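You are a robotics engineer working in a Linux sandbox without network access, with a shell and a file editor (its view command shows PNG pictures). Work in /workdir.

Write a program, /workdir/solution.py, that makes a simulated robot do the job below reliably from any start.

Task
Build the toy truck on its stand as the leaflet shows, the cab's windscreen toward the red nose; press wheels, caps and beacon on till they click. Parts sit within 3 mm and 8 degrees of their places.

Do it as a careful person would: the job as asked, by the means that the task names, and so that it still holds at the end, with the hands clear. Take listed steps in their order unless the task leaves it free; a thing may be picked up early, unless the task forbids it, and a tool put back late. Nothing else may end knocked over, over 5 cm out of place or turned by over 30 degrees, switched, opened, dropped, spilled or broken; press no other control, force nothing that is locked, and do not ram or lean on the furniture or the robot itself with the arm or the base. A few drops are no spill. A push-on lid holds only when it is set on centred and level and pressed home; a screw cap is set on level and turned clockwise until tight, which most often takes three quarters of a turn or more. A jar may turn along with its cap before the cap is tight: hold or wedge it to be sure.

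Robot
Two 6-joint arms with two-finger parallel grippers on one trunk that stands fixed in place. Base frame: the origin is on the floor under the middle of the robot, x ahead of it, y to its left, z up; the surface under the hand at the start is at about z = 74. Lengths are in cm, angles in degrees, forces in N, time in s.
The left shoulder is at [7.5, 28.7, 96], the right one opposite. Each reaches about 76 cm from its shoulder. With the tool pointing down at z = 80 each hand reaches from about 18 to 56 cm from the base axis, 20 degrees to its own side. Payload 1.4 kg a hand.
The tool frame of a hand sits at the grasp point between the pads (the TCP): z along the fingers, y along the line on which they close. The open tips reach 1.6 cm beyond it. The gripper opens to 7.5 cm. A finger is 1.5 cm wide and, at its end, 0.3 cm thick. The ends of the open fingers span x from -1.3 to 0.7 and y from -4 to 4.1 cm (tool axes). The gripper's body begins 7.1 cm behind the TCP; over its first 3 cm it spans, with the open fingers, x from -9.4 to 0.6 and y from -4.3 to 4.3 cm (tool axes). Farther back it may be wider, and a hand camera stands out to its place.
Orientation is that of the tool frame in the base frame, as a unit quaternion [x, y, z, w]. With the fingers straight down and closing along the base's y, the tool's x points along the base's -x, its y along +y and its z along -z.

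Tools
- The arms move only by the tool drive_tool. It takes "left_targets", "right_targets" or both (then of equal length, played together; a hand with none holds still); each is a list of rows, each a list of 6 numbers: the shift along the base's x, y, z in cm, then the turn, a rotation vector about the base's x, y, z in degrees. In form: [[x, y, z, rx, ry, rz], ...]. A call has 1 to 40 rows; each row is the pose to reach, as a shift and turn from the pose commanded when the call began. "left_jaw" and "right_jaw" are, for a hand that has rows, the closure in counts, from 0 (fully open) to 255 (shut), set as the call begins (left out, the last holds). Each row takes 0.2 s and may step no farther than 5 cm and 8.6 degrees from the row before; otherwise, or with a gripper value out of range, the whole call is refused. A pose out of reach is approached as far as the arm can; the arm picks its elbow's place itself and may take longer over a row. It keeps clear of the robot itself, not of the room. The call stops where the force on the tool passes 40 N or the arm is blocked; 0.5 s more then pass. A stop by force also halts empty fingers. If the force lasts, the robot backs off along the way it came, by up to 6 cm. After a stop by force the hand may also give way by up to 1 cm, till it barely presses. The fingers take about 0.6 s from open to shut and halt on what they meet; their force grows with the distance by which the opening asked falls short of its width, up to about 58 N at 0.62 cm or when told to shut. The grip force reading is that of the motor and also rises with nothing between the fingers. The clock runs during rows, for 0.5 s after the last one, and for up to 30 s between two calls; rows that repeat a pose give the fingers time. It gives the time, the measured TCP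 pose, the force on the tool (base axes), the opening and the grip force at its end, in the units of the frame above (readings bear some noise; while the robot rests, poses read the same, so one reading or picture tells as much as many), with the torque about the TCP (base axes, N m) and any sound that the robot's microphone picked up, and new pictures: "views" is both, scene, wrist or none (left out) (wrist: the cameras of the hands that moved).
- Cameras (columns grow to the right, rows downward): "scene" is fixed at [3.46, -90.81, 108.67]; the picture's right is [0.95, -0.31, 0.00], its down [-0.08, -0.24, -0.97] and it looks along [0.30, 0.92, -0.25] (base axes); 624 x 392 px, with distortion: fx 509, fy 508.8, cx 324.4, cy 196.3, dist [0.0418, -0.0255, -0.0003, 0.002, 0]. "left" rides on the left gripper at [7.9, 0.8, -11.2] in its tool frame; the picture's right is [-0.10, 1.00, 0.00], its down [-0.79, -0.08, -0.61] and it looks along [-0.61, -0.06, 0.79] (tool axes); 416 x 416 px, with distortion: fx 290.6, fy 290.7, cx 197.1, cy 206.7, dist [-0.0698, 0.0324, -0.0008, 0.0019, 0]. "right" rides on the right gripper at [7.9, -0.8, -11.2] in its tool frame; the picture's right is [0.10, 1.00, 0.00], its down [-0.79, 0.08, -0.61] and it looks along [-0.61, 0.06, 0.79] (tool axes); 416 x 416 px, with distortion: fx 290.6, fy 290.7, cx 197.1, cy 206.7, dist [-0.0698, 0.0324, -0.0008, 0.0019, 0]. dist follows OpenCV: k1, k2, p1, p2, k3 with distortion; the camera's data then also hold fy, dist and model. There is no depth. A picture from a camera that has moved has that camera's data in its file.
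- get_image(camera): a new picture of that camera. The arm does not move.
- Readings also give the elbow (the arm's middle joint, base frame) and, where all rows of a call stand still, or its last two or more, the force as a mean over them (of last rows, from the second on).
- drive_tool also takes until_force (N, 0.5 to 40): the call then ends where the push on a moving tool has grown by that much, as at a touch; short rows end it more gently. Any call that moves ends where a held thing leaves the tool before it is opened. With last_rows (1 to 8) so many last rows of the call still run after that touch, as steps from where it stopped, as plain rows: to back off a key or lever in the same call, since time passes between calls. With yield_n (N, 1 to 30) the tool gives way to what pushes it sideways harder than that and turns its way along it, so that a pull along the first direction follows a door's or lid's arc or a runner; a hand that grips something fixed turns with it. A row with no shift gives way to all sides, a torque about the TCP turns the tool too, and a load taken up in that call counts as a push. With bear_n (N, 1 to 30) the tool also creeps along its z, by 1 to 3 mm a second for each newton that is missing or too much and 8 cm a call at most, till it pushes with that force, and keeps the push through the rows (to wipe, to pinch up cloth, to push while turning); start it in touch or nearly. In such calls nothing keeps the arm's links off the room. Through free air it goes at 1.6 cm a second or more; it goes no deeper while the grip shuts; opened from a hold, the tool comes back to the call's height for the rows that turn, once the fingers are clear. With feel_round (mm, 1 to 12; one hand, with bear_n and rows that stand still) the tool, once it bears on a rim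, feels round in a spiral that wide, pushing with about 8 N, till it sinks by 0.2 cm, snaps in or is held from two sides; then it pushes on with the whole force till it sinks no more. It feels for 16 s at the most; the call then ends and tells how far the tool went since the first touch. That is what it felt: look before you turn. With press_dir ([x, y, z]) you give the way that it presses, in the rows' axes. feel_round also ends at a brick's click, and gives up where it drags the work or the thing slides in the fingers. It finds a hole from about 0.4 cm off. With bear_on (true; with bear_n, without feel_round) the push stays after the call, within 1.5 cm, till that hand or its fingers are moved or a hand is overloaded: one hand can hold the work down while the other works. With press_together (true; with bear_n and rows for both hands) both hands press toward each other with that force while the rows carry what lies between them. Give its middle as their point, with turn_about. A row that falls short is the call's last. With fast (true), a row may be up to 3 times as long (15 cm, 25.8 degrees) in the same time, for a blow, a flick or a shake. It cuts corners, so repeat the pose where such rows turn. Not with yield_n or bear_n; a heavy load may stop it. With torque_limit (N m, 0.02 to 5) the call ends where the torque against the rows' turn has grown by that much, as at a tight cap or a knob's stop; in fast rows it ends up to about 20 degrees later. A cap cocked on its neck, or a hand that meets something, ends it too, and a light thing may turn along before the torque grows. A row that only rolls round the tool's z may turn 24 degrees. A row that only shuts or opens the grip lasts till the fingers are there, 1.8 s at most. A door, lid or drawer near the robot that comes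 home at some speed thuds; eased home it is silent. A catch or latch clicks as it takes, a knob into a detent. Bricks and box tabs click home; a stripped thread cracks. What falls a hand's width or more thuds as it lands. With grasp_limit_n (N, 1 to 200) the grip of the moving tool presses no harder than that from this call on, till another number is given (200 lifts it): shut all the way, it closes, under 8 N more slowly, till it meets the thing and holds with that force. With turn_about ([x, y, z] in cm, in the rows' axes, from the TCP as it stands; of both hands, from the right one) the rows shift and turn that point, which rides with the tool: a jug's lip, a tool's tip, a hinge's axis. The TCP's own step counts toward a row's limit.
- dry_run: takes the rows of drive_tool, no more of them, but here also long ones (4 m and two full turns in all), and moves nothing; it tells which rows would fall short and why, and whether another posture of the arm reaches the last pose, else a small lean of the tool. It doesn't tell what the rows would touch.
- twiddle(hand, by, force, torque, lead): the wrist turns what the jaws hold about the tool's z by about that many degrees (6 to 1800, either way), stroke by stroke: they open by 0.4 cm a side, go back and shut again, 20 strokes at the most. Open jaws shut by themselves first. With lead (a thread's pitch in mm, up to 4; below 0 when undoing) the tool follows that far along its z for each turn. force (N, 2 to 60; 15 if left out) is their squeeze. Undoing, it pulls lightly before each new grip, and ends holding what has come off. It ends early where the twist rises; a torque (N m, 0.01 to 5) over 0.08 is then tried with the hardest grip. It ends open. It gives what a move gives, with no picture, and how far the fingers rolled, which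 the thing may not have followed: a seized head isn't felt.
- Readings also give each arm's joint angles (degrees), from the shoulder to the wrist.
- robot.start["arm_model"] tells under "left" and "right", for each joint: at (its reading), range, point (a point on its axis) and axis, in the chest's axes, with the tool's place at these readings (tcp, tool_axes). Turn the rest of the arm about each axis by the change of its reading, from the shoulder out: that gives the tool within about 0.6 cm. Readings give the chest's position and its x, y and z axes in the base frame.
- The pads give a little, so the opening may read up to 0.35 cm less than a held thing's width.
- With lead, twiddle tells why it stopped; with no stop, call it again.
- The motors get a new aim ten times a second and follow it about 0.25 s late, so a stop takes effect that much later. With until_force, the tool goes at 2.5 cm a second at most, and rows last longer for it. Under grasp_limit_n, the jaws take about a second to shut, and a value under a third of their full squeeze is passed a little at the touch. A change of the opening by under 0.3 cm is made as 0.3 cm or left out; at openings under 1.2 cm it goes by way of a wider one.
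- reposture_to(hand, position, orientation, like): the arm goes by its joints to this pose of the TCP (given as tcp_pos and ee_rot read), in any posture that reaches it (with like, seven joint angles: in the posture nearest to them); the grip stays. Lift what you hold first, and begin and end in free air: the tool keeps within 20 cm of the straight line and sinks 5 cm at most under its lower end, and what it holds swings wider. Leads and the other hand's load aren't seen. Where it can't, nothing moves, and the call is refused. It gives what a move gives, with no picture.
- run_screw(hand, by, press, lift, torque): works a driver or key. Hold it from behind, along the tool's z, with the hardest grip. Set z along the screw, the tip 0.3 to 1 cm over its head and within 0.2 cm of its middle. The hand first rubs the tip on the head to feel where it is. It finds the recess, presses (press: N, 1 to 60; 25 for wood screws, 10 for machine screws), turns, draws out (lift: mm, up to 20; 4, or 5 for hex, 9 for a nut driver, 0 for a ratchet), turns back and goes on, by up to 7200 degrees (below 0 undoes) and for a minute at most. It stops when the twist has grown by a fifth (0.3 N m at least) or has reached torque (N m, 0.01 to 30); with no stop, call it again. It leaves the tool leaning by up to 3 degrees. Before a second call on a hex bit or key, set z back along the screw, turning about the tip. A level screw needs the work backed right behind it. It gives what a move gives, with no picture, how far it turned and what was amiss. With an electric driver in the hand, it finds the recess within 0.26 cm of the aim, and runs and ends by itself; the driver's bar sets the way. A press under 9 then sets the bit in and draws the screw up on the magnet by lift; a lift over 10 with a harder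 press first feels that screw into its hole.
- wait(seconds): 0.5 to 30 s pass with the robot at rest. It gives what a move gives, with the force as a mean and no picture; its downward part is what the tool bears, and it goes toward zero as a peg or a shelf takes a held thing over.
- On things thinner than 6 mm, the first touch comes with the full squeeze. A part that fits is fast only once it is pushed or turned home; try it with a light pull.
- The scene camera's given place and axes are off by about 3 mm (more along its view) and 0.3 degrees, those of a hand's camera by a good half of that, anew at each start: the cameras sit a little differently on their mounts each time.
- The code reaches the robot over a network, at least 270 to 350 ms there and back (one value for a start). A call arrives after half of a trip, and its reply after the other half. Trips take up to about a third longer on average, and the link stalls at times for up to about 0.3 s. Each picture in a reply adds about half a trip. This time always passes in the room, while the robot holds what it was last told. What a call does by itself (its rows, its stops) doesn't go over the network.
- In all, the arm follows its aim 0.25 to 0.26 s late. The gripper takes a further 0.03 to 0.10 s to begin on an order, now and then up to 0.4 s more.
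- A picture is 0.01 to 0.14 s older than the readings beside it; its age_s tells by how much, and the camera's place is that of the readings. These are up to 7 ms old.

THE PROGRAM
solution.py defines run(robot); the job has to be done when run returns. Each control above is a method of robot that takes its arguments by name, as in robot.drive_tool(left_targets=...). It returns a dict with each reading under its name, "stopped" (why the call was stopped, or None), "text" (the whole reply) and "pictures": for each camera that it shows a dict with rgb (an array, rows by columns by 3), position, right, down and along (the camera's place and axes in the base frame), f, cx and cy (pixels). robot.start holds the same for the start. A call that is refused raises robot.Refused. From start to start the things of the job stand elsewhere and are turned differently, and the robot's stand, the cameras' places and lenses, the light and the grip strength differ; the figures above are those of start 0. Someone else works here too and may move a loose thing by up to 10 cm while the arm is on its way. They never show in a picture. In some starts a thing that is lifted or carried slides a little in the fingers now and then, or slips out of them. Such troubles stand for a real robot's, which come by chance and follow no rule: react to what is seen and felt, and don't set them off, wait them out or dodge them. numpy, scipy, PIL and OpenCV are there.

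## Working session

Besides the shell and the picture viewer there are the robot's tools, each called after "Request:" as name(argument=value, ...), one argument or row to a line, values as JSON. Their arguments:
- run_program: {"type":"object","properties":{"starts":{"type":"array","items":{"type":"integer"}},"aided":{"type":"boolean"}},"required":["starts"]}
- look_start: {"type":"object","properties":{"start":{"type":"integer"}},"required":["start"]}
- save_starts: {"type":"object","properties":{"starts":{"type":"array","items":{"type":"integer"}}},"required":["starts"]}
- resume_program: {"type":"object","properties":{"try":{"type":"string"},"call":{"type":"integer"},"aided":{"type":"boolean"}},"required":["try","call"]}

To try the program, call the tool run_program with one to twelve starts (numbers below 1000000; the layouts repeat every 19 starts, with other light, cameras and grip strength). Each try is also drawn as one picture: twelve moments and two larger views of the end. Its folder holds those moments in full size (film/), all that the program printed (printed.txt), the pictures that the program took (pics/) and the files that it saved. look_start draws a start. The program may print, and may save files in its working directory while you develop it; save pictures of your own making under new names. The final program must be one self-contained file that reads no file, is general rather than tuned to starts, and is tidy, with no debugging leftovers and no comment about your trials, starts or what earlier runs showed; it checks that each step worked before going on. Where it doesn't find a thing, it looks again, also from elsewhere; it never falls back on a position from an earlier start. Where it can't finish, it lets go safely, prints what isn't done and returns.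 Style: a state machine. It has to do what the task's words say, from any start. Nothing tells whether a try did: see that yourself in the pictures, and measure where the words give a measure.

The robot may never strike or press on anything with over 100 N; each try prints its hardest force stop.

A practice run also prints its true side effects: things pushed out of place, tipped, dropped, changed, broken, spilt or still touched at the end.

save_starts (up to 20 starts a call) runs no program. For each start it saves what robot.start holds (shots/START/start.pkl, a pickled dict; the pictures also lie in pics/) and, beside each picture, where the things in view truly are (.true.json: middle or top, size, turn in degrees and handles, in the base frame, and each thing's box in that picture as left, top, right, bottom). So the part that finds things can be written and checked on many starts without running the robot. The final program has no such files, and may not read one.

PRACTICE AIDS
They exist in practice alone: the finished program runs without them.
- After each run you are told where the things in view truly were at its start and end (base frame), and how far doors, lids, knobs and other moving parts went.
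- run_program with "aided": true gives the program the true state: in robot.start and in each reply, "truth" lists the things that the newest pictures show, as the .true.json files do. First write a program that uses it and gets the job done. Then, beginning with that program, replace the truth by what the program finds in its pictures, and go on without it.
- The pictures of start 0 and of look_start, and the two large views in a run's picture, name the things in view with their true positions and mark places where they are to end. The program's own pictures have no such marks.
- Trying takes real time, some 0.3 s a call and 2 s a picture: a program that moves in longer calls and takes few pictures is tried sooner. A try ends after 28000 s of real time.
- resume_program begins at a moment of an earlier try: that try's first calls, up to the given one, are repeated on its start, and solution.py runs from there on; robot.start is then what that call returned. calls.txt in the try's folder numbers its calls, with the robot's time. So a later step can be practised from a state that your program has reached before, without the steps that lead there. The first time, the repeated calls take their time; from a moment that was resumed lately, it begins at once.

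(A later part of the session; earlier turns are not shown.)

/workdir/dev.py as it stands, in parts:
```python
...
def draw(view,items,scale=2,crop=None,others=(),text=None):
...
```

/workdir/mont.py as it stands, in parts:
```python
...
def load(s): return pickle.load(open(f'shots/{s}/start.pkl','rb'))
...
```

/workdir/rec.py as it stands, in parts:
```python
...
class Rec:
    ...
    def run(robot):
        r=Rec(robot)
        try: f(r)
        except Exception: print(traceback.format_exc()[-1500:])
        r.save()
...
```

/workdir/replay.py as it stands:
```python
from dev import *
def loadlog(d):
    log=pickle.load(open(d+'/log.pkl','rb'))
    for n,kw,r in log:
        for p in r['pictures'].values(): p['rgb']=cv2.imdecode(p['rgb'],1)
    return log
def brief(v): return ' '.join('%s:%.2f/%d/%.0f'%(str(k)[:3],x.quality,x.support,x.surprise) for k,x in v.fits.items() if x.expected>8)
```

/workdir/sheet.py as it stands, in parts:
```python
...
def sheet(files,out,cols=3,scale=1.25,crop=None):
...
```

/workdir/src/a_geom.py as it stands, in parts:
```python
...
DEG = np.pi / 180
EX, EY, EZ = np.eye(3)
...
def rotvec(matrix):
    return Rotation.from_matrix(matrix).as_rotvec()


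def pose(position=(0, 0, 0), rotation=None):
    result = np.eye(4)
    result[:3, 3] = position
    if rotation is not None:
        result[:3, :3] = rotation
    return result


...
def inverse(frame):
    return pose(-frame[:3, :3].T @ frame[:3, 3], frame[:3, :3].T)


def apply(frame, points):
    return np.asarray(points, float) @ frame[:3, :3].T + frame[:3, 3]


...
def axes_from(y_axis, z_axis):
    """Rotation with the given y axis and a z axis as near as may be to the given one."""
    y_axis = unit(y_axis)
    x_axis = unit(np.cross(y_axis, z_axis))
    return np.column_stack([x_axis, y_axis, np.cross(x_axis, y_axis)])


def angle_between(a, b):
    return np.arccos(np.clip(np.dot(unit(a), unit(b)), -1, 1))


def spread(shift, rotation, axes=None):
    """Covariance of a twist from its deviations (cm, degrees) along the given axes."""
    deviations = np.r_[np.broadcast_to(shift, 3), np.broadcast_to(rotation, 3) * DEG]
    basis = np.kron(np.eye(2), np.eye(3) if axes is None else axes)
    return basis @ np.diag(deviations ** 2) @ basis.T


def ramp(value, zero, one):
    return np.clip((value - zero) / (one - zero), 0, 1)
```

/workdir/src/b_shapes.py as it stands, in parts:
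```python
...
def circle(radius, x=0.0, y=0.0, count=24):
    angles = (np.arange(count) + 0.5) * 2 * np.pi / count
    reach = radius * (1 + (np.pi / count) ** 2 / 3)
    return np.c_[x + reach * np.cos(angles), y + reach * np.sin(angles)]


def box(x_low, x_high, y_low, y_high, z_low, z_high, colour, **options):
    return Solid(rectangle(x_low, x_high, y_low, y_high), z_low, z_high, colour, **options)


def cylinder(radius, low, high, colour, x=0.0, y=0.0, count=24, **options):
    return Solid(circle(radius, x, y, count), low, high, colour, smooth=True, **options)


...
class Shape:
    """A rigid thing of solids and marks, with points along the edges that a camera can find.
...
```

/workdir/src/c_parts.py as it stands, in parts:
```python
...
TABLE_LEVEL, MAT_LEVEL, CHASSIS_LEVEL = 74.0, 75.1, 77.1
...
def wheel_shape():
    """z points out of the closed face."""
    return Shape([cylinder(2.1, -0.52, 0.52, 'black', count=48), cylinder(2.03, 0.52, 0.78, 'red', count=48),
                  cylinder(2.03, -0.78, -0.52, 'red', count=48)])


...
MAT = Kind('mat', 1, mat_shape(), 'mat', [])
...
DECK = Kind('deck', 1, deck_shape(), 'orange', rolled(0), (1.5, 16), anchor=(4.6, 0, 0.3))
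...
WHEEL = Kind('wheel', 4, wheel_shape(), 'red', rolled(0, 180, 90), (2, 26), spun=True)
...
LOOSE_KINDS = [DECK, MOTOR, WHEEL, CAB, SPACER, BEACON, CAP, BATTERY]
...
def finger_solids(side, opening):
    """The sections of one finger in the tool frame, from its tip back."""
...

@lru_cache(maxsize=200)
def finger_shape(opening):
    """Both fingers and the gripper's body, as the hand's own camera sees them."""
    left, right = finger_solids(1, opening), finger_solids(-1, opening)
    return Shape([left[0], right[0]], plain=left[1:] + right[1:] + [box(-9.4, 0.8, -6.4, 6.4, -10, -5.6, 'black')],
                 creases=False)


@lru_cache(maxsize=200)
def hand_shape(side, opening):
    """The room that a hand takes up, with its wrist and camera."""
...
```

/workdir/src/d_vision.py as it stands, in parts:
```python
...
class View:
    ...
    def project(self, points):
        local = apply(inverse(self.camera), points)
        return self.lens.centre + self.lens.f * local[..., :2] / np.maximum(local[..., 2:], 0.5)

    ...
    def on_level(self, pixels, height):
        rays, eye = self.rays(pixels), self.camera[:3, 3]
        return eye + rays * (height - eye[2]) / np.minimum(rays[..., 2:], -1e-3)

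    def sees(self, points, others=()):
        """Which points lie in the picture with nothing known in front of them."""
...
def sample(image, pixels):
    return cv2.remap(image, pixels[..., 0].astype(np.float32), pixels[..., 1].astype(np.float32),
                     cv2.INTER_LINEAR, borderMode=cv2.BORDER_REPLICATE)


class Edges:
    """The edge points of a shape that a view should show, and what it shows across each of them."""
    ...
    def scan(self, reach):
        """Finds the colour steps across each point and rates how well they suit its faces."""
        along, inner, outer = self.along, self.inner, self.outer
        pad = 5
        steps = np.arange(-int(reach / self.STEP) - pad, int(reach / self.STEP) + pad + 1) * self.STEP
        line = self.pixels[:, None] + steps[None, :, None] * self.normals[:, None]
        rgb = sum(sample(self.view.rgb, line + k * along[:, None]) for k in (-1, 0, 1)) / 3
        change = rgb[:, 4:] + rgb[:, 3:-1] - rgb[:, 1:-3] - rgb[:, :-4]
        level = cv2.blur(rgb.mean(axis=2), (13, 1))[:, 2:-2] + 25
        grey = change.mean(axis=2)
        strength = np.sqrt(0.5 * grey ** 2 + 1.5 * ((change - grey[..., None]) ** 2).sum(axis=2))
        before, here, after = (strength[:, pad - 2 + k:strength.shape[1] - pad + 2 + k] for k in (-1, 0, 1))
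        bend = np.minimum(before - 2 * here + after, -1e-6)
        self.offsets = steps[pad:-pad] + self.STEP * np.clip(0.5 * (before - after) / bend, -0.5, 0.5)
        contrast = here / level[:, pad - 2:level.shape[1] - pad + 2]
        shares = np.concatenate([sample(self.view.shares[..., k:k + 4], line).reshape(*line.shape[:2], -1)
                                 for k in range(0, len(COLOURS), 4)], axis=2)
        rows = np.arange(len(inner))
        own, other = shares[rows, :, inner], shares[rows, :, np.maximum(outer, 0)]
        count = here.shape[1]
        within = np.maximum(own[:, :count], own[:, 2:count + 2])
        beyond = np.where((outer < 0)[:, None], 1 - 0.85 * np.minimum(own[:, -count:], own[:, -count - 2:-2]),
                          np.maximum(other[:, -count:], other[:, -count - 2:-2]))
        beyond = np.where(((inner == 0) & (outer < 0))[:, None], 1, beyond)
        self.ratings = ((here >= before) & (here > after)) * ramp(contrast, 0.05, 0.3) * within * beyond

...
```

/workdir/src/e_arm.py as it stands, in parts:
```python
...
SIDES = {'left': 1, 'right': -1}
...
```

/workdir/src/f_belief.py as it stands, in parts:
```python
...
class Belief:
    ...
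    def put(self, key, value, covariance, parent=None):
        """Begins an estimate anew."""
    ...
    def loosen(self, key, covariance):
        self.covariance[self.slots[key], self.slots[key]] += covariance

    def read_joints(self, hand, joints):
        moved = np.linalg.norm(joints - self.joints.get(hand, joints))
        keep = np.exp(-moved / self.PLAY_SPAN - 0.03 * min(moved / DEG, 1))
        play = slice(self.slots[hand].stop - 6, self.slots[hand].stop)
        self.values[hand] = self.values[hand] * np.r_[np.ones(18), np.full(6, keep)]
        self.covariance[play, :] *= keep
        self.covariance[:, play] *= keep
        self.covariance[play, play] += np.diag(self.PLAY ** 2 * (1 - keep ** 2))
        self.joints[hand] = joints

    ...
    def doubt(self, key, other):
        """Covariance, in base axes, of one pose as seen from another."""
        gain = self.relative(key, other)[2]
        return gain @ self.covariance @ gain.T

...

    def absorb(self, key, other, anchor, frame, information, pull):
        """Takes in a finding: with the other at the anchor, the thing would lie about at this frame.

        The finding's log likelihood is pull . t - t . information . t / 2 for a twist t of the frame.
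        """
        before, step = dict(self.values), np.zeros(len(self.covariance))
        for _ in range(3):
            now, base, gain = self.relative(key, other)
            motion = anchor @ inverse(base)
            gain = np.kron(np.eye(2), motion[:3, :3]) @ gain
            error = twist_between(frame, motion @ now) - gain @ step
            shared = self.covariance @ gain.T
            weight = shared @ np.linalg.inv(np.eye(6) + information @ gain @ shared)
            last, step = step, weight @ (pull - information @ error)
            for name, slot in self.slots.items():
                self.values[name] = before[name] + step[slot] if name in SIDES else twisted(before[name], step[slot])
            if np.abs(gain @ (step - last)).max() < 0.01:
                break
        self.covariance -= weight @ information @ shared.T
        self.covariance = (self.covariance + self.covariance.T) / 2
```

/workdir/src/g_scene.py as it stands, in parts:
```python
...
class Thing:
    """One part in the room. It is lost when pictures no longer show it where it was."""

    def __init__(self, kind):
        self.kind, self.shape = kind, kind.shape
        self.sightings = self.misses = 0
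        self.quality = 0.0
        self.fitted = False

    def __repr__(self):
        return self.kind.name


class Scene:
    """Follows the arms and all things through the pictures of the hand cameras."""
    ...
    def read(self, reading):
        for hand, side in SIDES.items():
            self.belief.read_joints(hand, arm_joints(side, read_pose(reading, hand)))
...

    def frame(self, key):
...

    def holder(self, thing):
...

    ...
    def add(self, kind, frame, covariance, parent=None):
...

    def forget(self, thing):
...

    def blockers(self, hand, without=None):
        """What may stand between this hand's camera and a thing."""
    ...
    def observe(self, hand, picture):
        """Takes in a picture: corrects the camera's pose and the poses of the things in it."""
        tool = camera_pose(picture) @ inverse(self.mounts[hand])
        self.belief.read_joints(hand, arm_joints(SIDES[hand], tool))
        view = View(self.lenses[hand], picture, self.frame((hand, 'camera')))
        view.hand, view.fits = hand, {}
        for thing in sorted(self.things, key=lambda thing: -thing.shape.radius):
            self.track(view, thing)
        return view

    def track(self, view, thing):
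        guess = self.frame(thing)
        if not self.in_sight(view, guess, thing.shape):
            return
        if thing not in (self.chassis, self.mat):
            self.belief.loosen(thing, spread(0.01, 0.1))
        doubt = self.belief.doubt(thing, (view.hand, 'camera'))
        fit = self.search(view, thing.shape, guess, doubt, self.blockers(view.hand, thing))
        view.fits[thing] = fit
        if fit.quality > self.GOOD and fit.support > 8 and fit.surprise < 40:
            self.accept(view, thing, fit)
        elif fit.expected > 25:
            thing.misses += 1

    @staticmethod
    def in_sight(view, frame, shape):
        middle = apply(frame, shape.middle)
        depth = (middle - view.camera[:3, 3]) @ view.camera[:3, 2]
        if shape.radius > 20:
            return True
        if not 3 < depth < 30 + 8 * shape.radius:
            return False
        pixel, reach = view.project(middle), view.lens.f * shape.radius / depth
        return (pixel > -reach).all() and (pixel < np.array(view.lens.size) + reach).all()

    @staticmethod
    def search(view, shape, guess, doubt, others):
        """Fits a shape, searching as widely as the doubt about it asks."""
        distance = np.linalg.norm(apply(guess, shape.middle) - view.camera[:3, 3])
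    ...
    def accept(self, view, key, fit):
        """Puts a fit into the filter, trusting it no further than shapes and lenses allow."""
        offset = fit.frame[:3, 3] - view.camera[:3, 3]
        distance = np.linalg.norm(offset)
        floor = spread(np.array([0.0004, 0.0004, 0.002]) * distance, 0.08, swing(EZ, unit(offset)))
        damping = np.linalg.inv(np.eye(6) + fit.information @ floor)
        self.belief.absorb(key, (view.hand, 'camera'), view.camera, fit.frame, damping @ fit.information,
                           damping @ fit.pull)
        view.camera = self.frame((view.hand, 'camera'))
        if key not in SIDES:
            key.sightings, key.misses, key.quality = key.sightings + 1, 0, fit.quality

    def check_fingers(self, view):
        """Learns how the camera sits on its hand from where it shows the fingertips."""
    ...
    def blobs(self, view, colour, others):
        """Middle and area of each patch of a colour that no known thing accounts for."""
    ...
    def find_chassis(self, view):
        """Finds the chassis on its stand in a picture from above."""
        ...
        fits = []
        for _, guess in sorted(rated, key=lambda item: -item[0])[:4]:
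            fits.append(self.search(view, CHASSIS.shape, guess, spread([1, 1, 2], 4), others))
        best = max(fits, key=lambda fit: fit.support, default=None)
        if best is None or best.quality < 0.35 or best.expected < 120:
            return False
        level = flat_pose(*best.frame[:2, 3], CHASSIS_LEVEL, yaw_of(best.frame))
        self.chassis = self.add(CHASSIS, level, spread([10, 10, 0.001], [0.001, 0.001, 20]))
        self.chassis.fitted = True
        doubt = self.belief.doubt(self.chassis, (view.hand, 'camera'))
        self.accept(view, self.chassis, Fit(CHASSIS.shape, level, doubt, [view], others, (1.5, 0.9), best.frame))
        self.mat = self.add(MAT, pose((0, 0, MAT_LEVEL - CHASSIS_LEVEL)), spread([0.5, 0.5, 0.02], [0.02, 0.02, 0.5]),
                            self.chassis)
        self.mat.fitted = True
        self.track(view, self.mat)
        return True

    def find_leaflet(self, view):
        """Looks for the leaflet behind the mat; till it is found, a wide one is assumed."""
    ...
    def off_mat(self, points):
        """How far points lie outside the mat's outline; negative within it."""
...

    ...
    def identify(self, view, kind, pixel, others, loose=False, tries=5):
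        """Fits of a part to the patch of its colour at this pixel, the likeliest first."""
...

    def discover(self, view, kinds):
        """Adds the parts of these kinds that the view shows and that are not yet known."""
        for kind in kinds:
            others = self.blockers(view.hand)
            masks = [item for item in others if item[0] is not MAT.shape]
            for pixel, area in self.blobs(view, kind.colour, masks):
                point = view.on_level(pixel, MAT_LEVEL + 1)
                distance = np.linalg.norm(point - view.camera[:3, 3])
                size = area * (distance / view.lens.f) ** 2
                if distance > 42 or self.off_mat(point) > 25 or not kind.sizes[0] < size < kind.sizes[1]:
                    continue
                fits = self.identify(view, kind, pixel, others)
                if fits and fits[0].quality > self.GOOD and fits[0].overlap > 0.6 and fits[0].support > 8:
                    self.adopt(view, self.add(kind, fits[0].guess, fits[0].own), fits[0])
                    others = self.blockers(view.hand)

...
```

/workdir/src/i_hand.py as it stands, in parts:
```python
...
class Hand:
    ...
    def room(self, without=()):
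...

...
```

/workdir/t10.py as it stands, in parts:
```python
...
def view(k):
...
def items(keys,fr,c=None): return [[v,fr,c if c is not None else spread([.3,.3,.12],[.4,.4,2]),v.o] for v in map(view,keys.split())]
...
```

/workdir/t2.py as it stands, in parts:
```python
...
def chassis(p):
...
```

View /workdir/v/a.png

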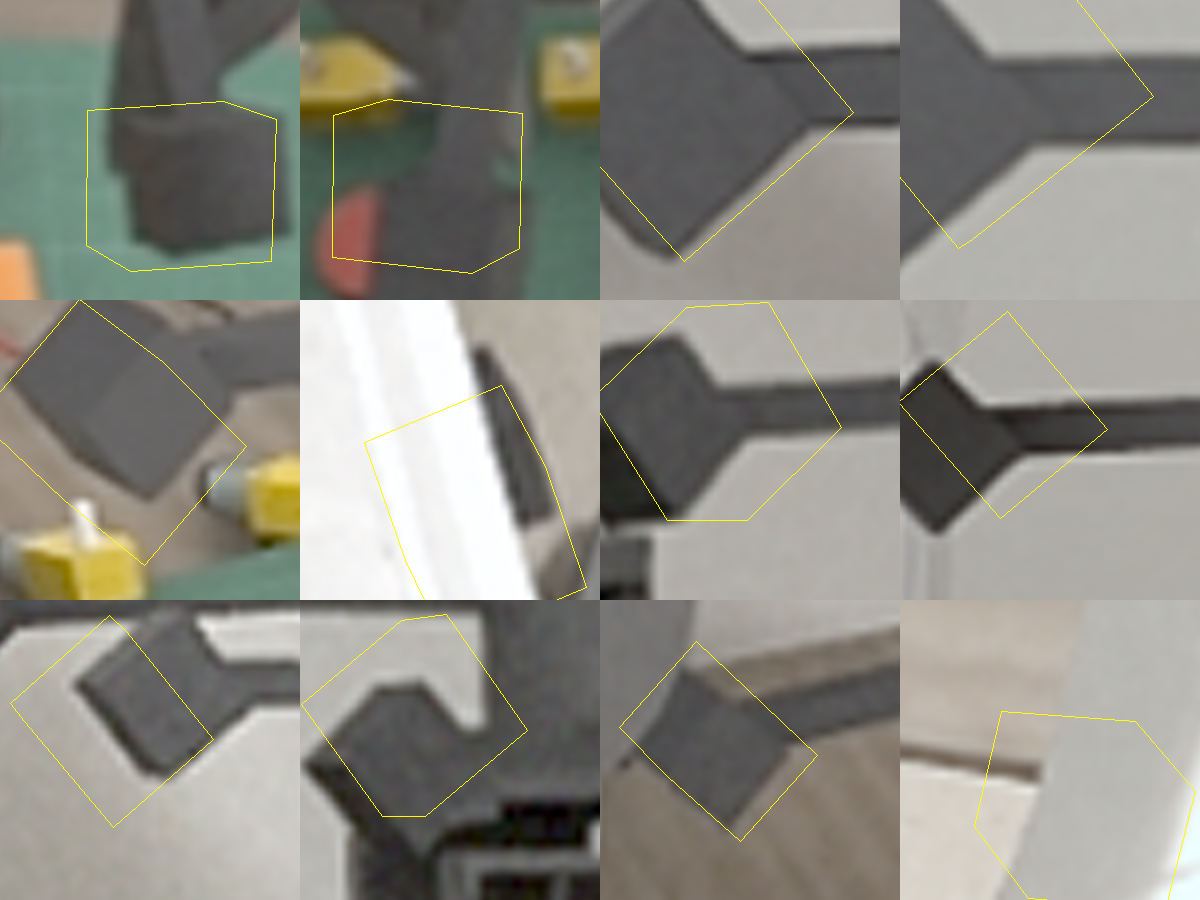

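```bash
cd /workdir; python3 - <<'EOF'
import re
def sub(f,a,b,n=1):
    s=open(f).read(); assert a in s,(f,a); open(f,'w').write(s.replace(a,b) if n==0 else s.replace(a,b,n))
s=open('src/c_parts.py').read()
i=s.index('@lru_cache(maxsize=200)\ndef hand_shape')
s=s[:i]+'''@lru_cache(maxsize=200)
def hand_shape(side, opening):
    """The room that a hand takes up, with its wrist and camera, and with some to spare far from the tips."""
    camera = pose((7.9, 0.78 * side, -11.3), axes_from([-0.79, -0.08 * side, -0.61], [-0.61, -0.06 * side, 0.79]))
    reach = opening / 2 + 2.7
    body = [box(-9.7, 0.8, -reach, reach, -7.1, -4.9, 'black'), box(-9.4, 0.8, -5.0, 5.0, -8.6, -7.1, 'black'),
            box(-9.0, -1.0, -3.4, 3.4, -11.4, -8.6, 'black'), cylinder(3.2, -19.5, -11.4, 'black', -4.4, count=8),
            box(-2.0, 8.0, -1.2, 1.2, -13.0, -11.4, 'black'), box(-1.3, 1.3, -1.3, 1.3, -2.5, 0.3, 'black', frame=camera)]
    return Shape(finger_solids(1, opening) + finger_solids(-1, opening) + body, step=0.45)
'''
open('src/c_parts.py','w').write(s)
sub('src/f_belief.py','''    def absorb(self, key, other, anchor, frame, information, pull):''','''    def absorb(self, key, other, anchor, frame, information, pull, alone=False):''')
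sub('src/f_belief.py','''for a twist t of the frame.
        """
        before, step = dict(self.values), np.zeros(len(self.covariance))
''','''for a twist t of the frame.
        With alone, no estimate but the thing's own is changed.
        """
        before, step = dict(self.values), np.zeros(len(self.covariance))
''')
sub('src/f_belief.py','''        self.covariance -= weight @ information @ shared.T
''','''        learnt = weight @ information @ shared.T
        if alone:
            self.values = {**before, key: self.values[key]}
            kept = np.ones(len(learnt), bool)
            kept[self.slots[key]] = False
            learnt[np.ix_(kept, kept)] = 0
        self.covariance -= learnt
''')
sub('src/f_belief.py','''    def read_joints(''','''    def loosen_arm(self, hand):
        """Allows for a play well beyond the usual."""
        self.loosen(hand, np.diag(np.r_[np.zeros(18), 3 * self.PLAY] ** 2))

    def read_joints(''')
EOF
python3 - <<'EOF'
s=open('/workdir/src/g_scene.py').read()
def sub(a,b):
    global s
    assert a in s,a
    s=s.replace(a,b,1)
sub('''    """One part in the room. It is lost when pictures no longer show it where it was."""
''','''    """One part in the room. It is sure once close pictures agree on it, and fitted once it is on the truck."""
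''')
sub('''        self.quality = 0.0
        self.fitted = False
''','''        self.quality = 0.0
        self.sure = self.fitted = False
''')
sub('''        for thing in sorted(self.things, key=lambda thing: -thing.shape.radius):
            self.track(view, thing)
        return view
''','''        for thing in sorted(self.things, key=lambda thing: (not thing.sure, -thing.shape.radius)):
            self.track(view, thing)
        for thing in [thing for thing in self.things if not thing.fitted and not self.holder(thing)]:
            if thing.misses > (2 if thing.sure else min(thing.sightings, 2) - 1):
                self.forget(thing)
        return view
''')
sub('''        doubt = self.belief.doubt(thing, (view.hand, 'camera'))
        fit = self.search(view, thing.shape, guess, doubt, self.blockers(view.hand, thing))
        view.fits[thing] = fit
        if fit.quality > self.GOOD and fit.support > 8 and fit.surprise < 40:
            self.accept(view, thing, fit)
        elif fit.expected > 25:
            thing.misses += 1
''','''        others = self.blockers(view.hand, thing)
        fit = self.search(view, thing.shape, guess, self.belief.doubt(thing, (view.hand, 'camera')), others)
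        if thing is self.chassis and fit.expected > 100 and (fit.surprise > 20 or fit.quality < 0.5):
            self.belief.loosen_arm(view.hand)
            fit = self.search(view, thing.shape, guess, self.belief.doubt(thing, (view.hand, 'camera')), others)
        view.fits[thing] = fit
        fit.taken = fit.quality > self.GOOD and fit.support > 8 and fit.surprise < 40
        if fit.taken:
            self.accept(view, thing, fit)
        elif fit.expected > 18:
            thing.misses += 1
''')
sub('''        damping = np.linalg.inv(np.eye(6) + fit.information @ floor)
        self.belief.absorb(key, (view.hand, 'camera'), view.camera, fit.frame, damping @ fit.information,
                           damping @ fit.pull)
''','''        if key is self.mat or key is self.leaflet:
            floor += spread(0.12, 0.25)
        damping = np.linalg.inv(np.eye(6) + fit.information @ floor)
        self.belief.absorb(key, (view.hand, 'camera'), view.camera, fit.frame, damping @ fit.information,
                           damping @ fit.pull, alone=key not in SIDES and not key.sure)
''')
sub("        self.chassis.fitted = True\n","        self.chassis.fitted = self.chassis.sure = True\n")
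sub("        self.mat.fitted = True\n","        self.mat.fitted = self.mat.sure = True\n")
i=s.index('    def discover(')
s=s[:i]+'''    def intrudes(self, shape, frame, things):
        """Those of the things that a shape at this pose would be well inside of."""
        points = apply(frame, shape.cloud)
        return [thing for thing in things if thing is not self.mat and np.mean(
            thing.shape.distance(apply(inverse(self.frame(thing)), points)) < (-0.4 if thing.fitted else 0)) > 0.1]

    def discover(self, view, kinds):
        """Adds the parts of these kinds that the view shows and that are not yet known."""
        for kind in kinds:
            others = self.blockers(view.hand)
            masks = [item for item in others if item[0] is not MAT.shape]
            for pixel, area in self.blobs(view, kind.colour, masks):
                point = view.on_level(pixel, MAT_LEVEL + 1)
                distance = np.linalg.norm(point - view.camera[:3, 3])
                size = area * (distance / view.lens.f) ** 2
                if distance > 42 or self.off_mat(point) > 25 or not kind.sizes[0] < size < kind.sizes[1]:
                    continue
                fits = self.identify(view, kind, pixel, others)
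                if fits and self.convincing(kind, fits[0]) and not self.intrudes(kind.shape, fits[0].frame, self.things):
                    thing = self.add(kind, fits[0].guess, fits[0].own)
                    self.adopt(view, thing, fits[0])
                    for other in [other for other in self.things if not other.sure and other.shape.radius < kind.shape.radius]:
                        if self.intrudes(other.shape, self.frame(other), [thing]):
                            self.forget(other)
                    others = self.blockers(view.hand)

    def convincing(self, kind, fit):
        return fit.quality > self.GOOD and fit.overlap > 0.6 and fit.support > 8 and fit.surprise < 25

    def adopt(self, view, thing, fit):
        """Begins a thing's estimate anew from a fit."""
        self.belief.put(thing, fit.guess, fit.own)
        thing.sure, fit.taken, view.fits[thing] = False, True, fit
        self.accept(view, thing, fit)
'''
open('/workdir/src/g_scene.py','w').write(s)
EOF
cd /workdir; python3 -c "
import json
print(json.load(open('/workdir/shots/0/pics/000_scene.true.json')) if 0 else '')"; ls shots/0 shots/0/pics; head -c 900 shots/0/pics/000_scene.true.json
```

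```text
shots/0:
pics
start.pkl

shots/0/pics:
000_left.json
000_left.png
000_left.true.json
000_right.json
000_right.png
000_right.true.json
000_scene.json
000_scene.png
000_scene.true.json
{"time_s": 0.0, "things": [{"name": "drive motor", "centre": [36.8, 27.0, 76.7], "size": [6.3, 2.2, 3.2], "yaw": -163.0, "tilt": 0, "foot_top_z": [75.1, 78.3], "box": [298, 187, 324, 203]}, {"name": "drive motor", "centre": [45.0, 12.2, 76.7], "size": [6.3, 2.2, 3.2], "yaw": 100.0, "tilt": 0, "foot_top_z": [75.1, 78.3], "box": [352, 203, 375, 214]}, {"name": "drive motor", "centre": [55.2, 33.3, 75.6], "size": [6.3, 2.2, 3.2], "yaw": 73.0, "tilt": 0, "foot_top_z": [74.0, 77.2], "box": [365, 184, 375, 196]}, {"name": "drive motor", "centre": [50.2, 14.5, 76.7], "size": [6.3, 2.2, 3.2], "yaw": -85.0, "tilt": 0, "foot_top_z": [75.1, 78.3], "box": [370, 195, 391, 213]}, {"name": "spacer", "centre": [21.6, -25.3, 74.6], "size": [1.3, 1.3, 2.3], "yaw": 93.0, "tilt": 90, "foot_top_z": [73.8, 75.4], "box": [307, 297, 319, 308]}, {"name": "spacer", "centre": [23.7, -21.1, 76.2], "size": [1.3, 1.3
```

```bash
cd /workdir; cat >> replay.py <<'EOF'
NAMES={'drive motor':'motor','bottle cap wheel':'wheel','spacer':'spacer','post cap':'cap','truck cab':'cab','battery pack':'battery','truck deck':'deck','beacon':'beacon'}
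def truth(s):
    out={}
    for f in glob.glob(f'/workdir/shots/{s%19}/pics/*.true.json'):
        for t in json.load(open(f))['things']:
            if t['name'] in NAMES: out[(NAMES[t['name']],tuple(t['centre']))]=t
    return [(k[0],np.array(k[1]),t) for k,t in out.items()]
def tile(v,t,frame,text,S=150):
    c=v.project(apply(frame,t.shape.middle)); r=max(16,1.5*v.lens.f*t.shape.radius/np.linalg.norm(frame[:3,3]-v.camera[:3,3]))
    sc=S/(2*r); M=np.array([[sc,0,S/2-sc*c[0]],[0,sc,S/2-sc*c[1]]])
    im=cv2.warpAffine(v.rgb.clip(0,255).astype(np.uint8)[:,:,::-1].copy(),M,(S,S),flags=cv2.INTER_CUBIC)
    e=Edges(v,t.shape,frame,0)
    if len(e.points):
        for p in e.pixels: cv2.circle(im,tuple(np.round((p*sc+M[:,2])*16).astype(int)),6,(255,0,255),-1,cv2.LINE_AA,4)
    for k,l in enumerate(text.split('|')): cv2.putText(im,l,(2,10+k*(S-14)),0,.36,(0,255,255),1)
    return im
EOF
cat > t12.py <<'EOF'
from replay import *
import time
tiles=[]
for s in (0,9,13):
    log=loadlog(f'runs/006_start{s}'); st=log[0][2]; T=truth(s); t0=time.time()
    sc=Scene(st)
    for h in SIDES: v=sc.observe(h,st['pictures'][h]); sc.check_fingers(v)
    for i,(n,kw,r) in enumerate(log[1:]):
        if 'left_tcp_pos' in r: sc.read(r)
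        for h,p in r['pictures'].items():
            v=sc.observe(h,p)
            if not sc.chassis: sc.find_chassis(v)
            f=sc.check_fingers(v)
            if sc.chassis and not sc.leaflet: sc.find_leaflet(v)
            old=list(sc.things); sc.discover(v,LOOSE_KINDS)
            for t in sc.things:
                if t not in old:
                    F=sc.frame(t); x=v.fits[t]; ok=any(k==t.kind.name and np.linalg.norm(c[:2]-F[:2,3])<3 for k,c,_ in T)
                    tiles.append(tile(v,t,F,'%d.%d %s %s|q%.2f o%.2f s%d/%d'%(s,i,t,'' if ok else '??',x.quality,x.overlap,x.support,x.surprise),120))
    print(s,'time',time.time()-t0,[(t,t.sightings) for t in sc.things])
    print(' missing',[(k,c) for k,c,_ in T if not any(t.kind.name==k and np.linalg.norm(c[:2]-sc.frame(t)[:2,3])<3 for t in sc.things)])
sheet(tiles,'v/a.png',12,1)
EOF
export OMP_NUM_THREADS=1 OPENBLAS_NUM_THREADS=1; time python3 t12.py
```

```text
0 time 44.740466356277466 [(chassis, 26), (mat, 29), (leaflet, 21), (motor, 20), (deck, 14), (spacer, 5), (cap, 6), (motor, 8), (motor, 6), (motor, 7), (spacer, 2), (wheel, 3), (spacer, 1), (wheel, 4), (wheel, 1), (spacer, 2), (spacer, 2), (cap, 3), (cab, 5), (spacer, 4), (cap, 3), (battery, 1), (beacon, 1), (cap, 1), (wheel, 1)]
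 missing [('battery', array([ 31.9, -18.9,  75.9])), ('cap', array([55.7, -9.7, 74.9]))]
9 time 42.21649646759033 [(chassis, 24), (mat, 30), (leaflet, 19), (deck, 18), (spacer, 6), (cap, 4), (spacer, 7), (battery, 7), (motor, 9), (wheel, 5), (motor, 5), (motor, 5), (wheel, 3), (wheel, 2), (motor, 2), (spacer, 4), (spacer, 8), (cap, 3), (cap, 2), (cap, 1), (spacer, 3), (beacon, 2), (cap, 1), (spacer, 2), (cap, 1)]
 missing [('cab', array([ 64.6, -21.4,  77.3])), ('wheel', array([51.3, 27.2, 75.9]))]
13 time 43.85463047027588 [(chassis, 26), (mat, 31), (leaflet, 20), (deck, 17), (cab, 10), (spacer, 6), (motor, 9), (cap, 2), (motor, 5), (wheel, 4), (cap, 2), (motor, 4), (spacer, 2), (wheel, 4), (cap, 1), (spacer, 2), (cap, 5), (spacer, 3), (spacer, 2), (beacon, 2), (cap, 1), (battery, 1), (cap, 2), (wheel, 1), (wheel, 1)]
 missing [('motor', array([50.9, 22.5, 76.7])), ('battery', array([ 53.7, -10.5,  75.9]))]
real	2m12.299s
user	2m10.548s
sys	0m1.022s
```

View /workdir/v/a.png

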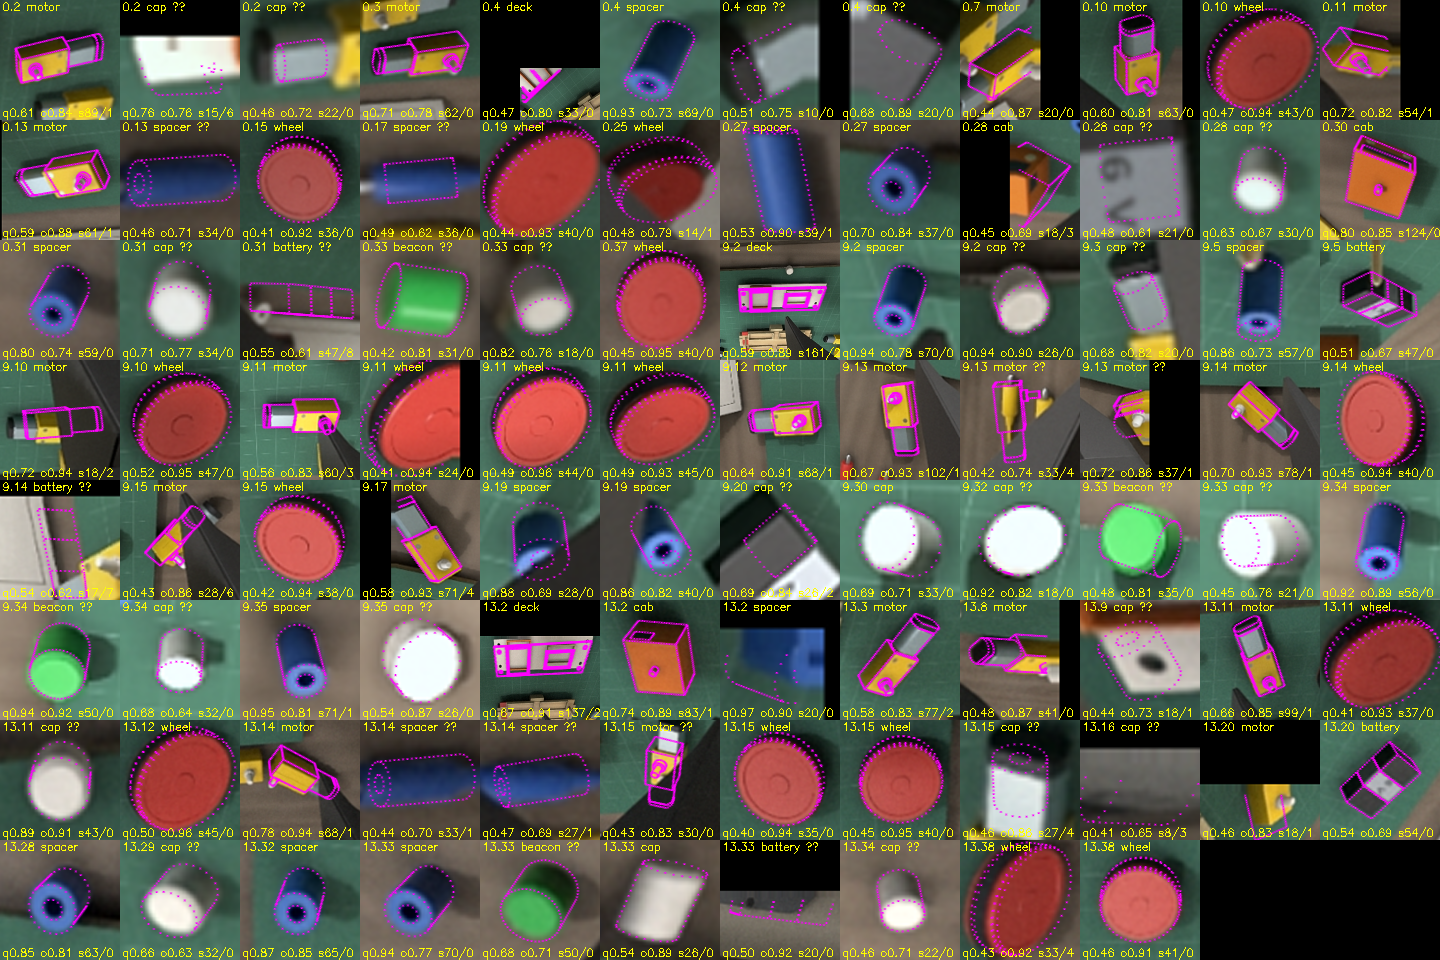

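```bash
cd /workdir; cat > t14.py <<'EOF'
from replay import *
import cProfile,pstats
tiles=[]
def go():
  for s in (9,):
    log=loadlog(f'runs/006_start{s}'); st=log[0][2]
    sc=Scene(st)
    for h in SIDES: v=sc.observe(h,st['pictures'][h]); sc.check_fingers(v)
    for i,(n,kw,r) in enumerate(log[1:]):
        if 'left_tcp_pos' in r: sc.read(r)
        for h,p in r['pictures'].items():
            v=sc.observe(h,p)
            if not sc.chassis: sc.find_chassis(v)
            f=sc.check_fingers(v)
            if sc.chassis and not sc.leaflet: sc.find_leaflet(v)
            sc.discover(v,LOOSE_KINDS)
            for t,x in v.fits.items():
                if t.kind in (WHEEL,) and x.expected>70 and t in sc.things:
                    F=sc.frame(t); c=v.project(F[:3,3]); r=1.15*v.lens.f*2.2/np.linalg.norm(F[:3,3]-v.camera[:3,3])
                    if c.min()<r*1.2 or c.max()>436-r*1.2: continue
                    im=draw(v,[(t.shape,F)],150/r,[c[0]-r,c[1]-r,c[0]+r,c[1]+r],text='%.2f'%x.quality); im0=draw(v,[],150/r,[c[0]-r,c[1]-r,c[0]+r,c[1]+r],text=' ')
                    tiles.append((r,(255*(im0/255)**.6).astype(np.uint8),im))
cProfile.run('go()','v/prof'); pstats.Stats('v/prof').sort_stats('cumtime').print_stats(28)
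tiles.sort(key=lambda x:-x[0]); sheet([a for _,a,b in tiles[:4]]+[b for _,a,b in tiles[:4]],'v/a.png',4,1)
EOF
export OMP_NUM_THREADS=1 OPENBLAS_NUM_THREADS=1; python3 t14.py | cut -c1-130 | tail -34
```

```text
   Ordered by: cumulative time
   List reduced from 357 to 28 due to restriction <28>

   ncalls  tottime  percall  cumtime  percall filename:lineno(function)
        1    0.000    0.000   46.967   46.967 {built-in method builtins.exec}
        1    0.000    0.000   46.967   46.967 <string>:1(<module>)
        1    0.016    0.016   46.966   46.966 /workdir/t14.py:4(go)
     1279    0.666    0.001   37.646    0.029 /workdir/src/d_vision.py:212(__init__)
     5403    0.774    0.000   28.945    0.005 /workdir/src/d_vision.py:115(__init__)
       32    0.021    0.001   21.905    0.685 /workdir/src/g_scene.py:262(discover)
     5008    2.421    0.000   21.900    0.004 /workdir/src/d_vision.py:164(scan)
       34    0.006    0.000   21.058    0.619 /workdir/src/g_scene.py:82(observe)
      152    0.017    0.000   20.006    0.132 /workdir/src/g_scene.py:237(identify)
      474    0.010    0.000   19.995    0.042 /workdir/src/g_scene.py:95(track)
      286    0.021    0.000   19.694    0.069 /workdir/src/g_scene.py:124(search)
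    31848    0.070    0.000   17.008    0.001 /workdir/src/d_vision.py:105(sample)
    31882   16.808    0.001   16.808    0.001 {remap}
    39976    0.037    0.000    4.370    0.000 /workdir/src/d_vision.py:224(<genexpr>)
    19999    1.017    0.000    4.337    0.000 /workdir/src/d_vision.py:190(match)
     5403    1.037    0.000    3.683    0.001 /workdir/src/d_vision.py:88(sees)
    23797    1.635    0.000    3.124    0.000 /workdir/src/b_shapes.py:122(hides)
    21707    0.114    0.000    3.066    0.000 /workdir/src/a_geom.py:66(twist_between)
   437390    2.702    0.000    2.702    0.000 {method 'reduce' of 'numpy.ufunc' objects}
    21707    0.899    0.000    2.658    0.000 /workdir/src/a_geom.py:29(rotvec)
    14162    0.486    0.000    2.306    0.000 /workdir/src/d_vision.py:240(silhouette)
    92318    0.764    0.000    1.897    0.000 /workdir/src/d_vision.py:76(project)
        1    0.007    0.007    1.690    1.690 /workdir/src/g_scene.py:176(find_chassis)
     5008    0.093    0.000    1.562    0.000 {built-in method builtins.sum}
   333910    1.417    0.000    1.489    0.000 /workdir/src/a_geom.py:53(apply)
    20032    0.555    0.000    1.469    0.000 /workdir/src/d_vision.py:170(<genexpr>)
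      909    0.007    0.000    1.345    0.001 /workdir/src/f_belief.py:111(relative)
```

View /workdir/v/a.png

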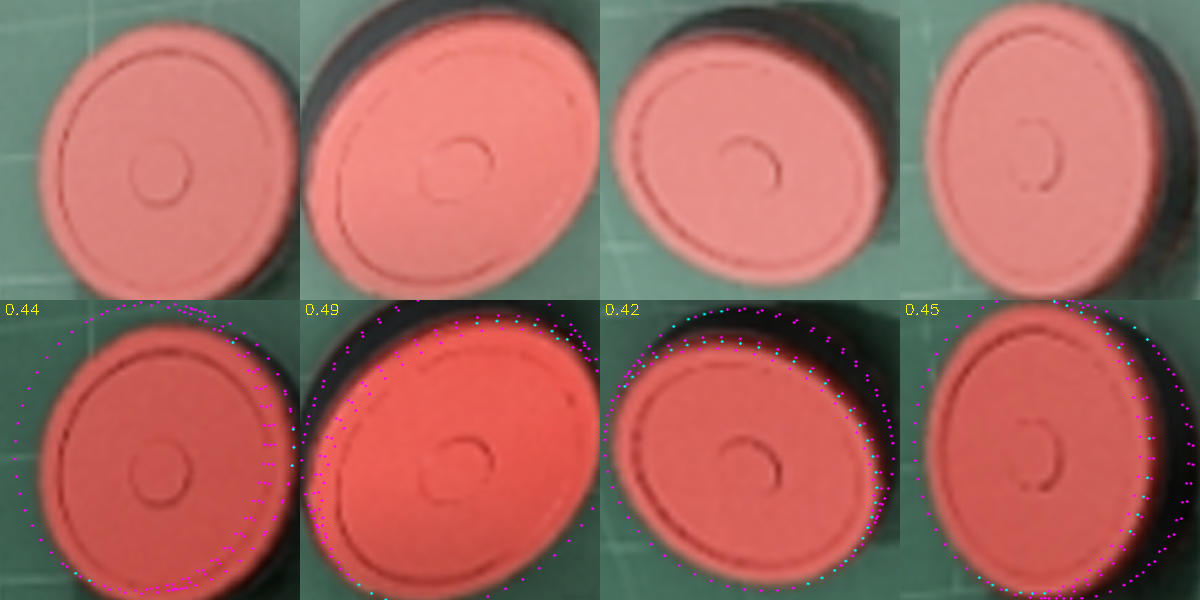

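```bash
cd /workdir; cat > ed.py <<'EOF'
def sub(f,a,b):
    f='/workdir/src/'+f if not f.startswith('/') else f
    s=open(f).read(); assert s.count(a)==1,(f,s.count(a),a); open(f,'w').write(s.replace(a,b))
def between(f,a,b,new):
    f='/workdir/src/'+f if not f.startswith('/') else f
    s=open(f).read(); assert s.count(a)==1,(f,s.count(a),a); i=s.index(a); j=s.index(b,i) if b else len(s); open(f,'w').write(s[:i]+new+s[j:])
EOF
python3 - <<'EOF'
import sys; sys.path.insert(0,'/workdir')
from ed import *
sub('a_geom.py','''    return Rotation.from_matrix(matrix).as_rotvec()
''','''    sine = np.array([matrix[2, 1] - matrix[1, 2], matrix[0, 2] - matrix[2, 0], matrix[1, 0] - matrix[0, 1]]) / 2
    size, cosine = np.sqrt(sine @ sine), (matrix[0, 0] + matrix[1, 1] + matrix[2, 2] - 1) / 2
    if cosine < -0.9:
        return Rotation.from_matrix(matrix).as_rotvec()
    return sine * np.arctan2(size, cosine) / max(size, 1e-12)
''')
between('d_vision.py',"        shares = np.concatenate([sample(self.view.shares","        count = here.shape[1]",'''        column, row = np.moveaxis(np.round(line).astype(int).clip(0, np.array(self.view.lens.size) - 1), -1, 0)
        own, other = (self.view.shares[row, column, colour[:, None]] for colour in (inner, np.maximum(outer, 0)))
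        middle = rgb.shape[1] // 2
        self.telling = self.telling * (0.15 + 0.85 * ramp(rgb[:, middle - 5:middle + 6].max(axis=(1, 2)), 35, 75))
''')
sub('c_parts.py',"cylinder(2.03, -0.78, -0.52, 'red', count=48)])","cylinder(2.03, -0.78, -0.52, 'red', count=48)], creases=False)")
sub('g_scene.py',"alone=key not in SIDES and not key.sure)","alone=key is self.leaflet or fit.quality < 0.55 and not key.sure)")
sub('g_scene.py',"self.convincing(kind, fits[0])","self.convincing(view, kind, fits[0], others)")
between('g_scene.py',"    def convincing(","    def adopt(",'''    @staticmethod
    def convincing(view, kind, fit, others):
        shown = view.sees(apply(fit.frame, kind.shape.cloud), [item for item in others if item[0] is not MAT.shape]).mean()
        return (fit.quality > 0.5 and fit.overlap > 0.6 and fit.support > 8 and fit.surprise < 25
                and shown > (0.6 if kind is DECK else 0.8))

''')
EOF
export OMP_NUM_THREADS=1 OPENBLAS_NUM_THREADS=1; time python3 t12.py
```

```text
Traceback (most recent call last):
  File "/workdir/t12.py", line 13, in <module>
    f=sc.check_fingers(v)
  File "/workdir/src/g_scene.py", line 163, in check_fingers
    self.accept(view, view.hand, fit)
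    ~~~~~~~~~~~^^^^^^^^^^^^^^^^^^^^^^
  File "/workdir/src/g_scene.py", line 152, in accept
    damping @ fit.pull, alone=key is self.leaflet or fit.quality < 0.55 and not key.sure)
                                                                                ^^^^^^^^
AttributeError: 'str' object has no attribute 'sure'

real	0m15.476s
user	0m14.289s
sys	0m0.586s
```

View /workdir/v/a.png

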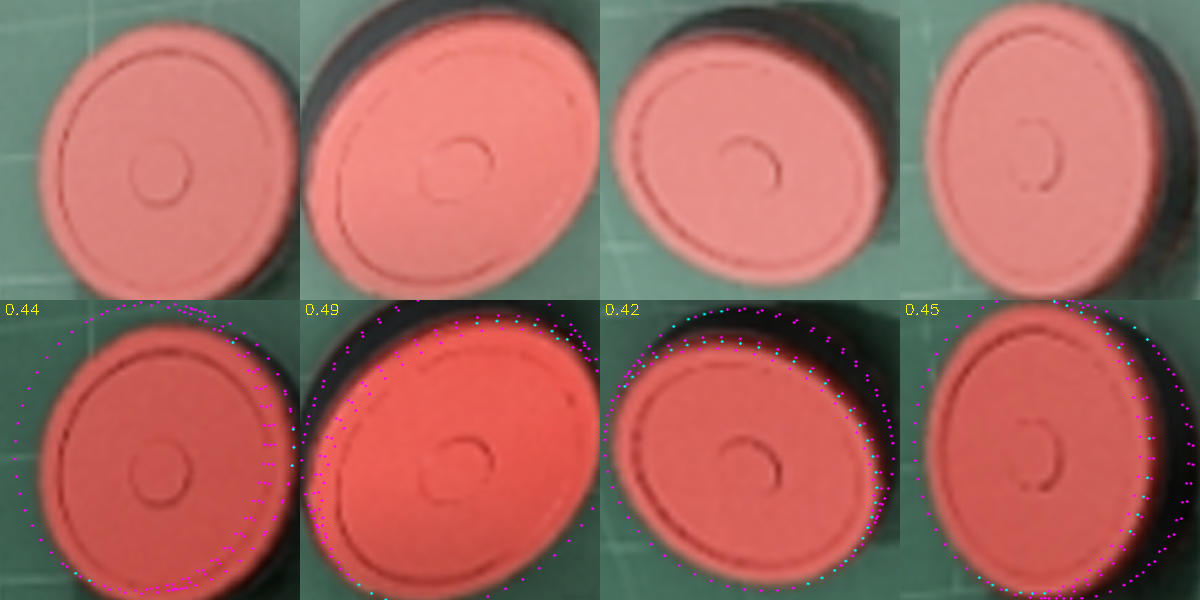

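```bash
cd /workdir; python3 - <<'EOF'
from ed import *
sub('g_scene.py',"alone=key is self.leaflet or fit.quality < 0.55 and not key.sure)","alone=key is self.leaflet or fit.quality < 0.5)")
EOF
export OMP_NUM_THREADS=1 OPENBLAS_NUM_THREADS=1; time python3 t12.py
```

```text
0 time 21.26608920097351 [(chassis, 26), (mat, 29), (leaflet, 19), (motor, 19), (motor, 13), (spacer, 5), (deck, 9), (motor, 8), (wheel, 4), (motor, 5), (spacer, 1), (spacer, 2), (spacer, 2), (cap, 3), (cab, 5), (spacer, 4), (cap, 3), (battery, 2), (cap, 1)]
 missing [('wheel', array([24.2, 11. , 75.9])), ('wheel', array([36.5, 34.7, 74.8])), ('wheel', array([35.8, 16. , 75.9])), ('cap', array([55.7, -9.7, 74.9]))]
9 time 17.117788553237915 [(chassis, 24), (mat, 28), (leaflet, 18), (deck, 17), (spacer, 6), (cap, 4), (spacer, 11), (battery, 6), (wheel, 3), (wheel, 6), (wheel, 4), (motor, 5), (motor, 5), (wheel, 4), (motor, 2), (cap, 2), (cap, 2), (spacer, 3), (beacon, 3), (cap, 1), (spacer, 2), (cap, 1)]
 missing [('motor', array([58.8, 24.5, 76.7])), ('cab', array([ 64.6, -21.4,  77.3]))]
13 time 19.168542861938477 [(chassis, 26), (mat, 31), (leaflet, 16), (deck, 17), (motor, 5), (wheel, 5), (spacer, 4), (cap, 2), (wheel, 5), (motor, 6), (wheel, 4), (spacer, 2), (cab, 6), (cap, 5), (spacer, 3), (spacer, 2), (cap, 1)]
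 missing [('motor', array([50.9, 22.5, 76.7])), ('motor', array([62.7, 40.5, 75.1])), ('battery', array([ 53.7, -10.5,  75.9])), ('wheel', array([31.3, 40.9, 75.8]))]
real	0m58.935s
user	0m56.818s
sys	0m1.401s
```

```bash
cd /workdir; cat > t15.py <<'EOF'
from replay import *
tiles=[]
K={k.name:k for k in LOOSE_KINDS}
want=sys.argv[1].split(',')
for s in (0,9,13):
    log=loadlog(f'runs/006_start{s}'); st=log[0][2]; T=truth(s)
    sc=Scene(st)
    for h in SIDES: v=sc.observe(h,st['pictures'][h]); sc.check_fingers(v)
    for i,(n,kw,r) in enumerate(log[1:]):
        if 'left_tcp_pos' in r: sc.read(r)
        for h,p in r['pictures'].items():
            v=sc.observe(h,p)
            if not sc.chassis: sc.find_chassis(v)
            f=sc.check_fingers(v)
            for k,c,_ in T:
                if k not in want: continue
                others=sc.blockers(h)
                if not v.sees(c+np.array([[2,2,0],[-2,2,0],[2,-2,0],[-2,-2,0]]),others[2:]).all() or np.linalg.norm(c-v.camera[:3,3])>34: continue
                bl=sc.blobs(v,K[k].colour,others[2:])
                if not bl: continue
                px=min(bl,key=lambda b:np.linalg.norm(b[0]-v.project(c))-np.sqrt(b[1]))[0]
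                fs=sc.identify(v,K[k],px,others)
                if fs: x=fs[0]; tiles.append(tile(v,K[k],x.frame,'%d.%d t%.0f|q%.2f o%.2f s%d/%d'%(s,i,angle_between(x.frame[:3,2],EZ)/DEG,x.quality,x.overlap,x.support,x.surprise),150))
                else: tiles.append(tile(v,K[k],pose(c),'none',150))
sheet(tiles[:54],'v/a.png',9,1)
EOF
export OMP_NUM_THREADS=1 OPENBLAS_NUM_THREADS=1; time python3 t15.py wheel,battery
```

```text
real	0m19.048s
user	0m18.497s
sys	0m0.749s
```

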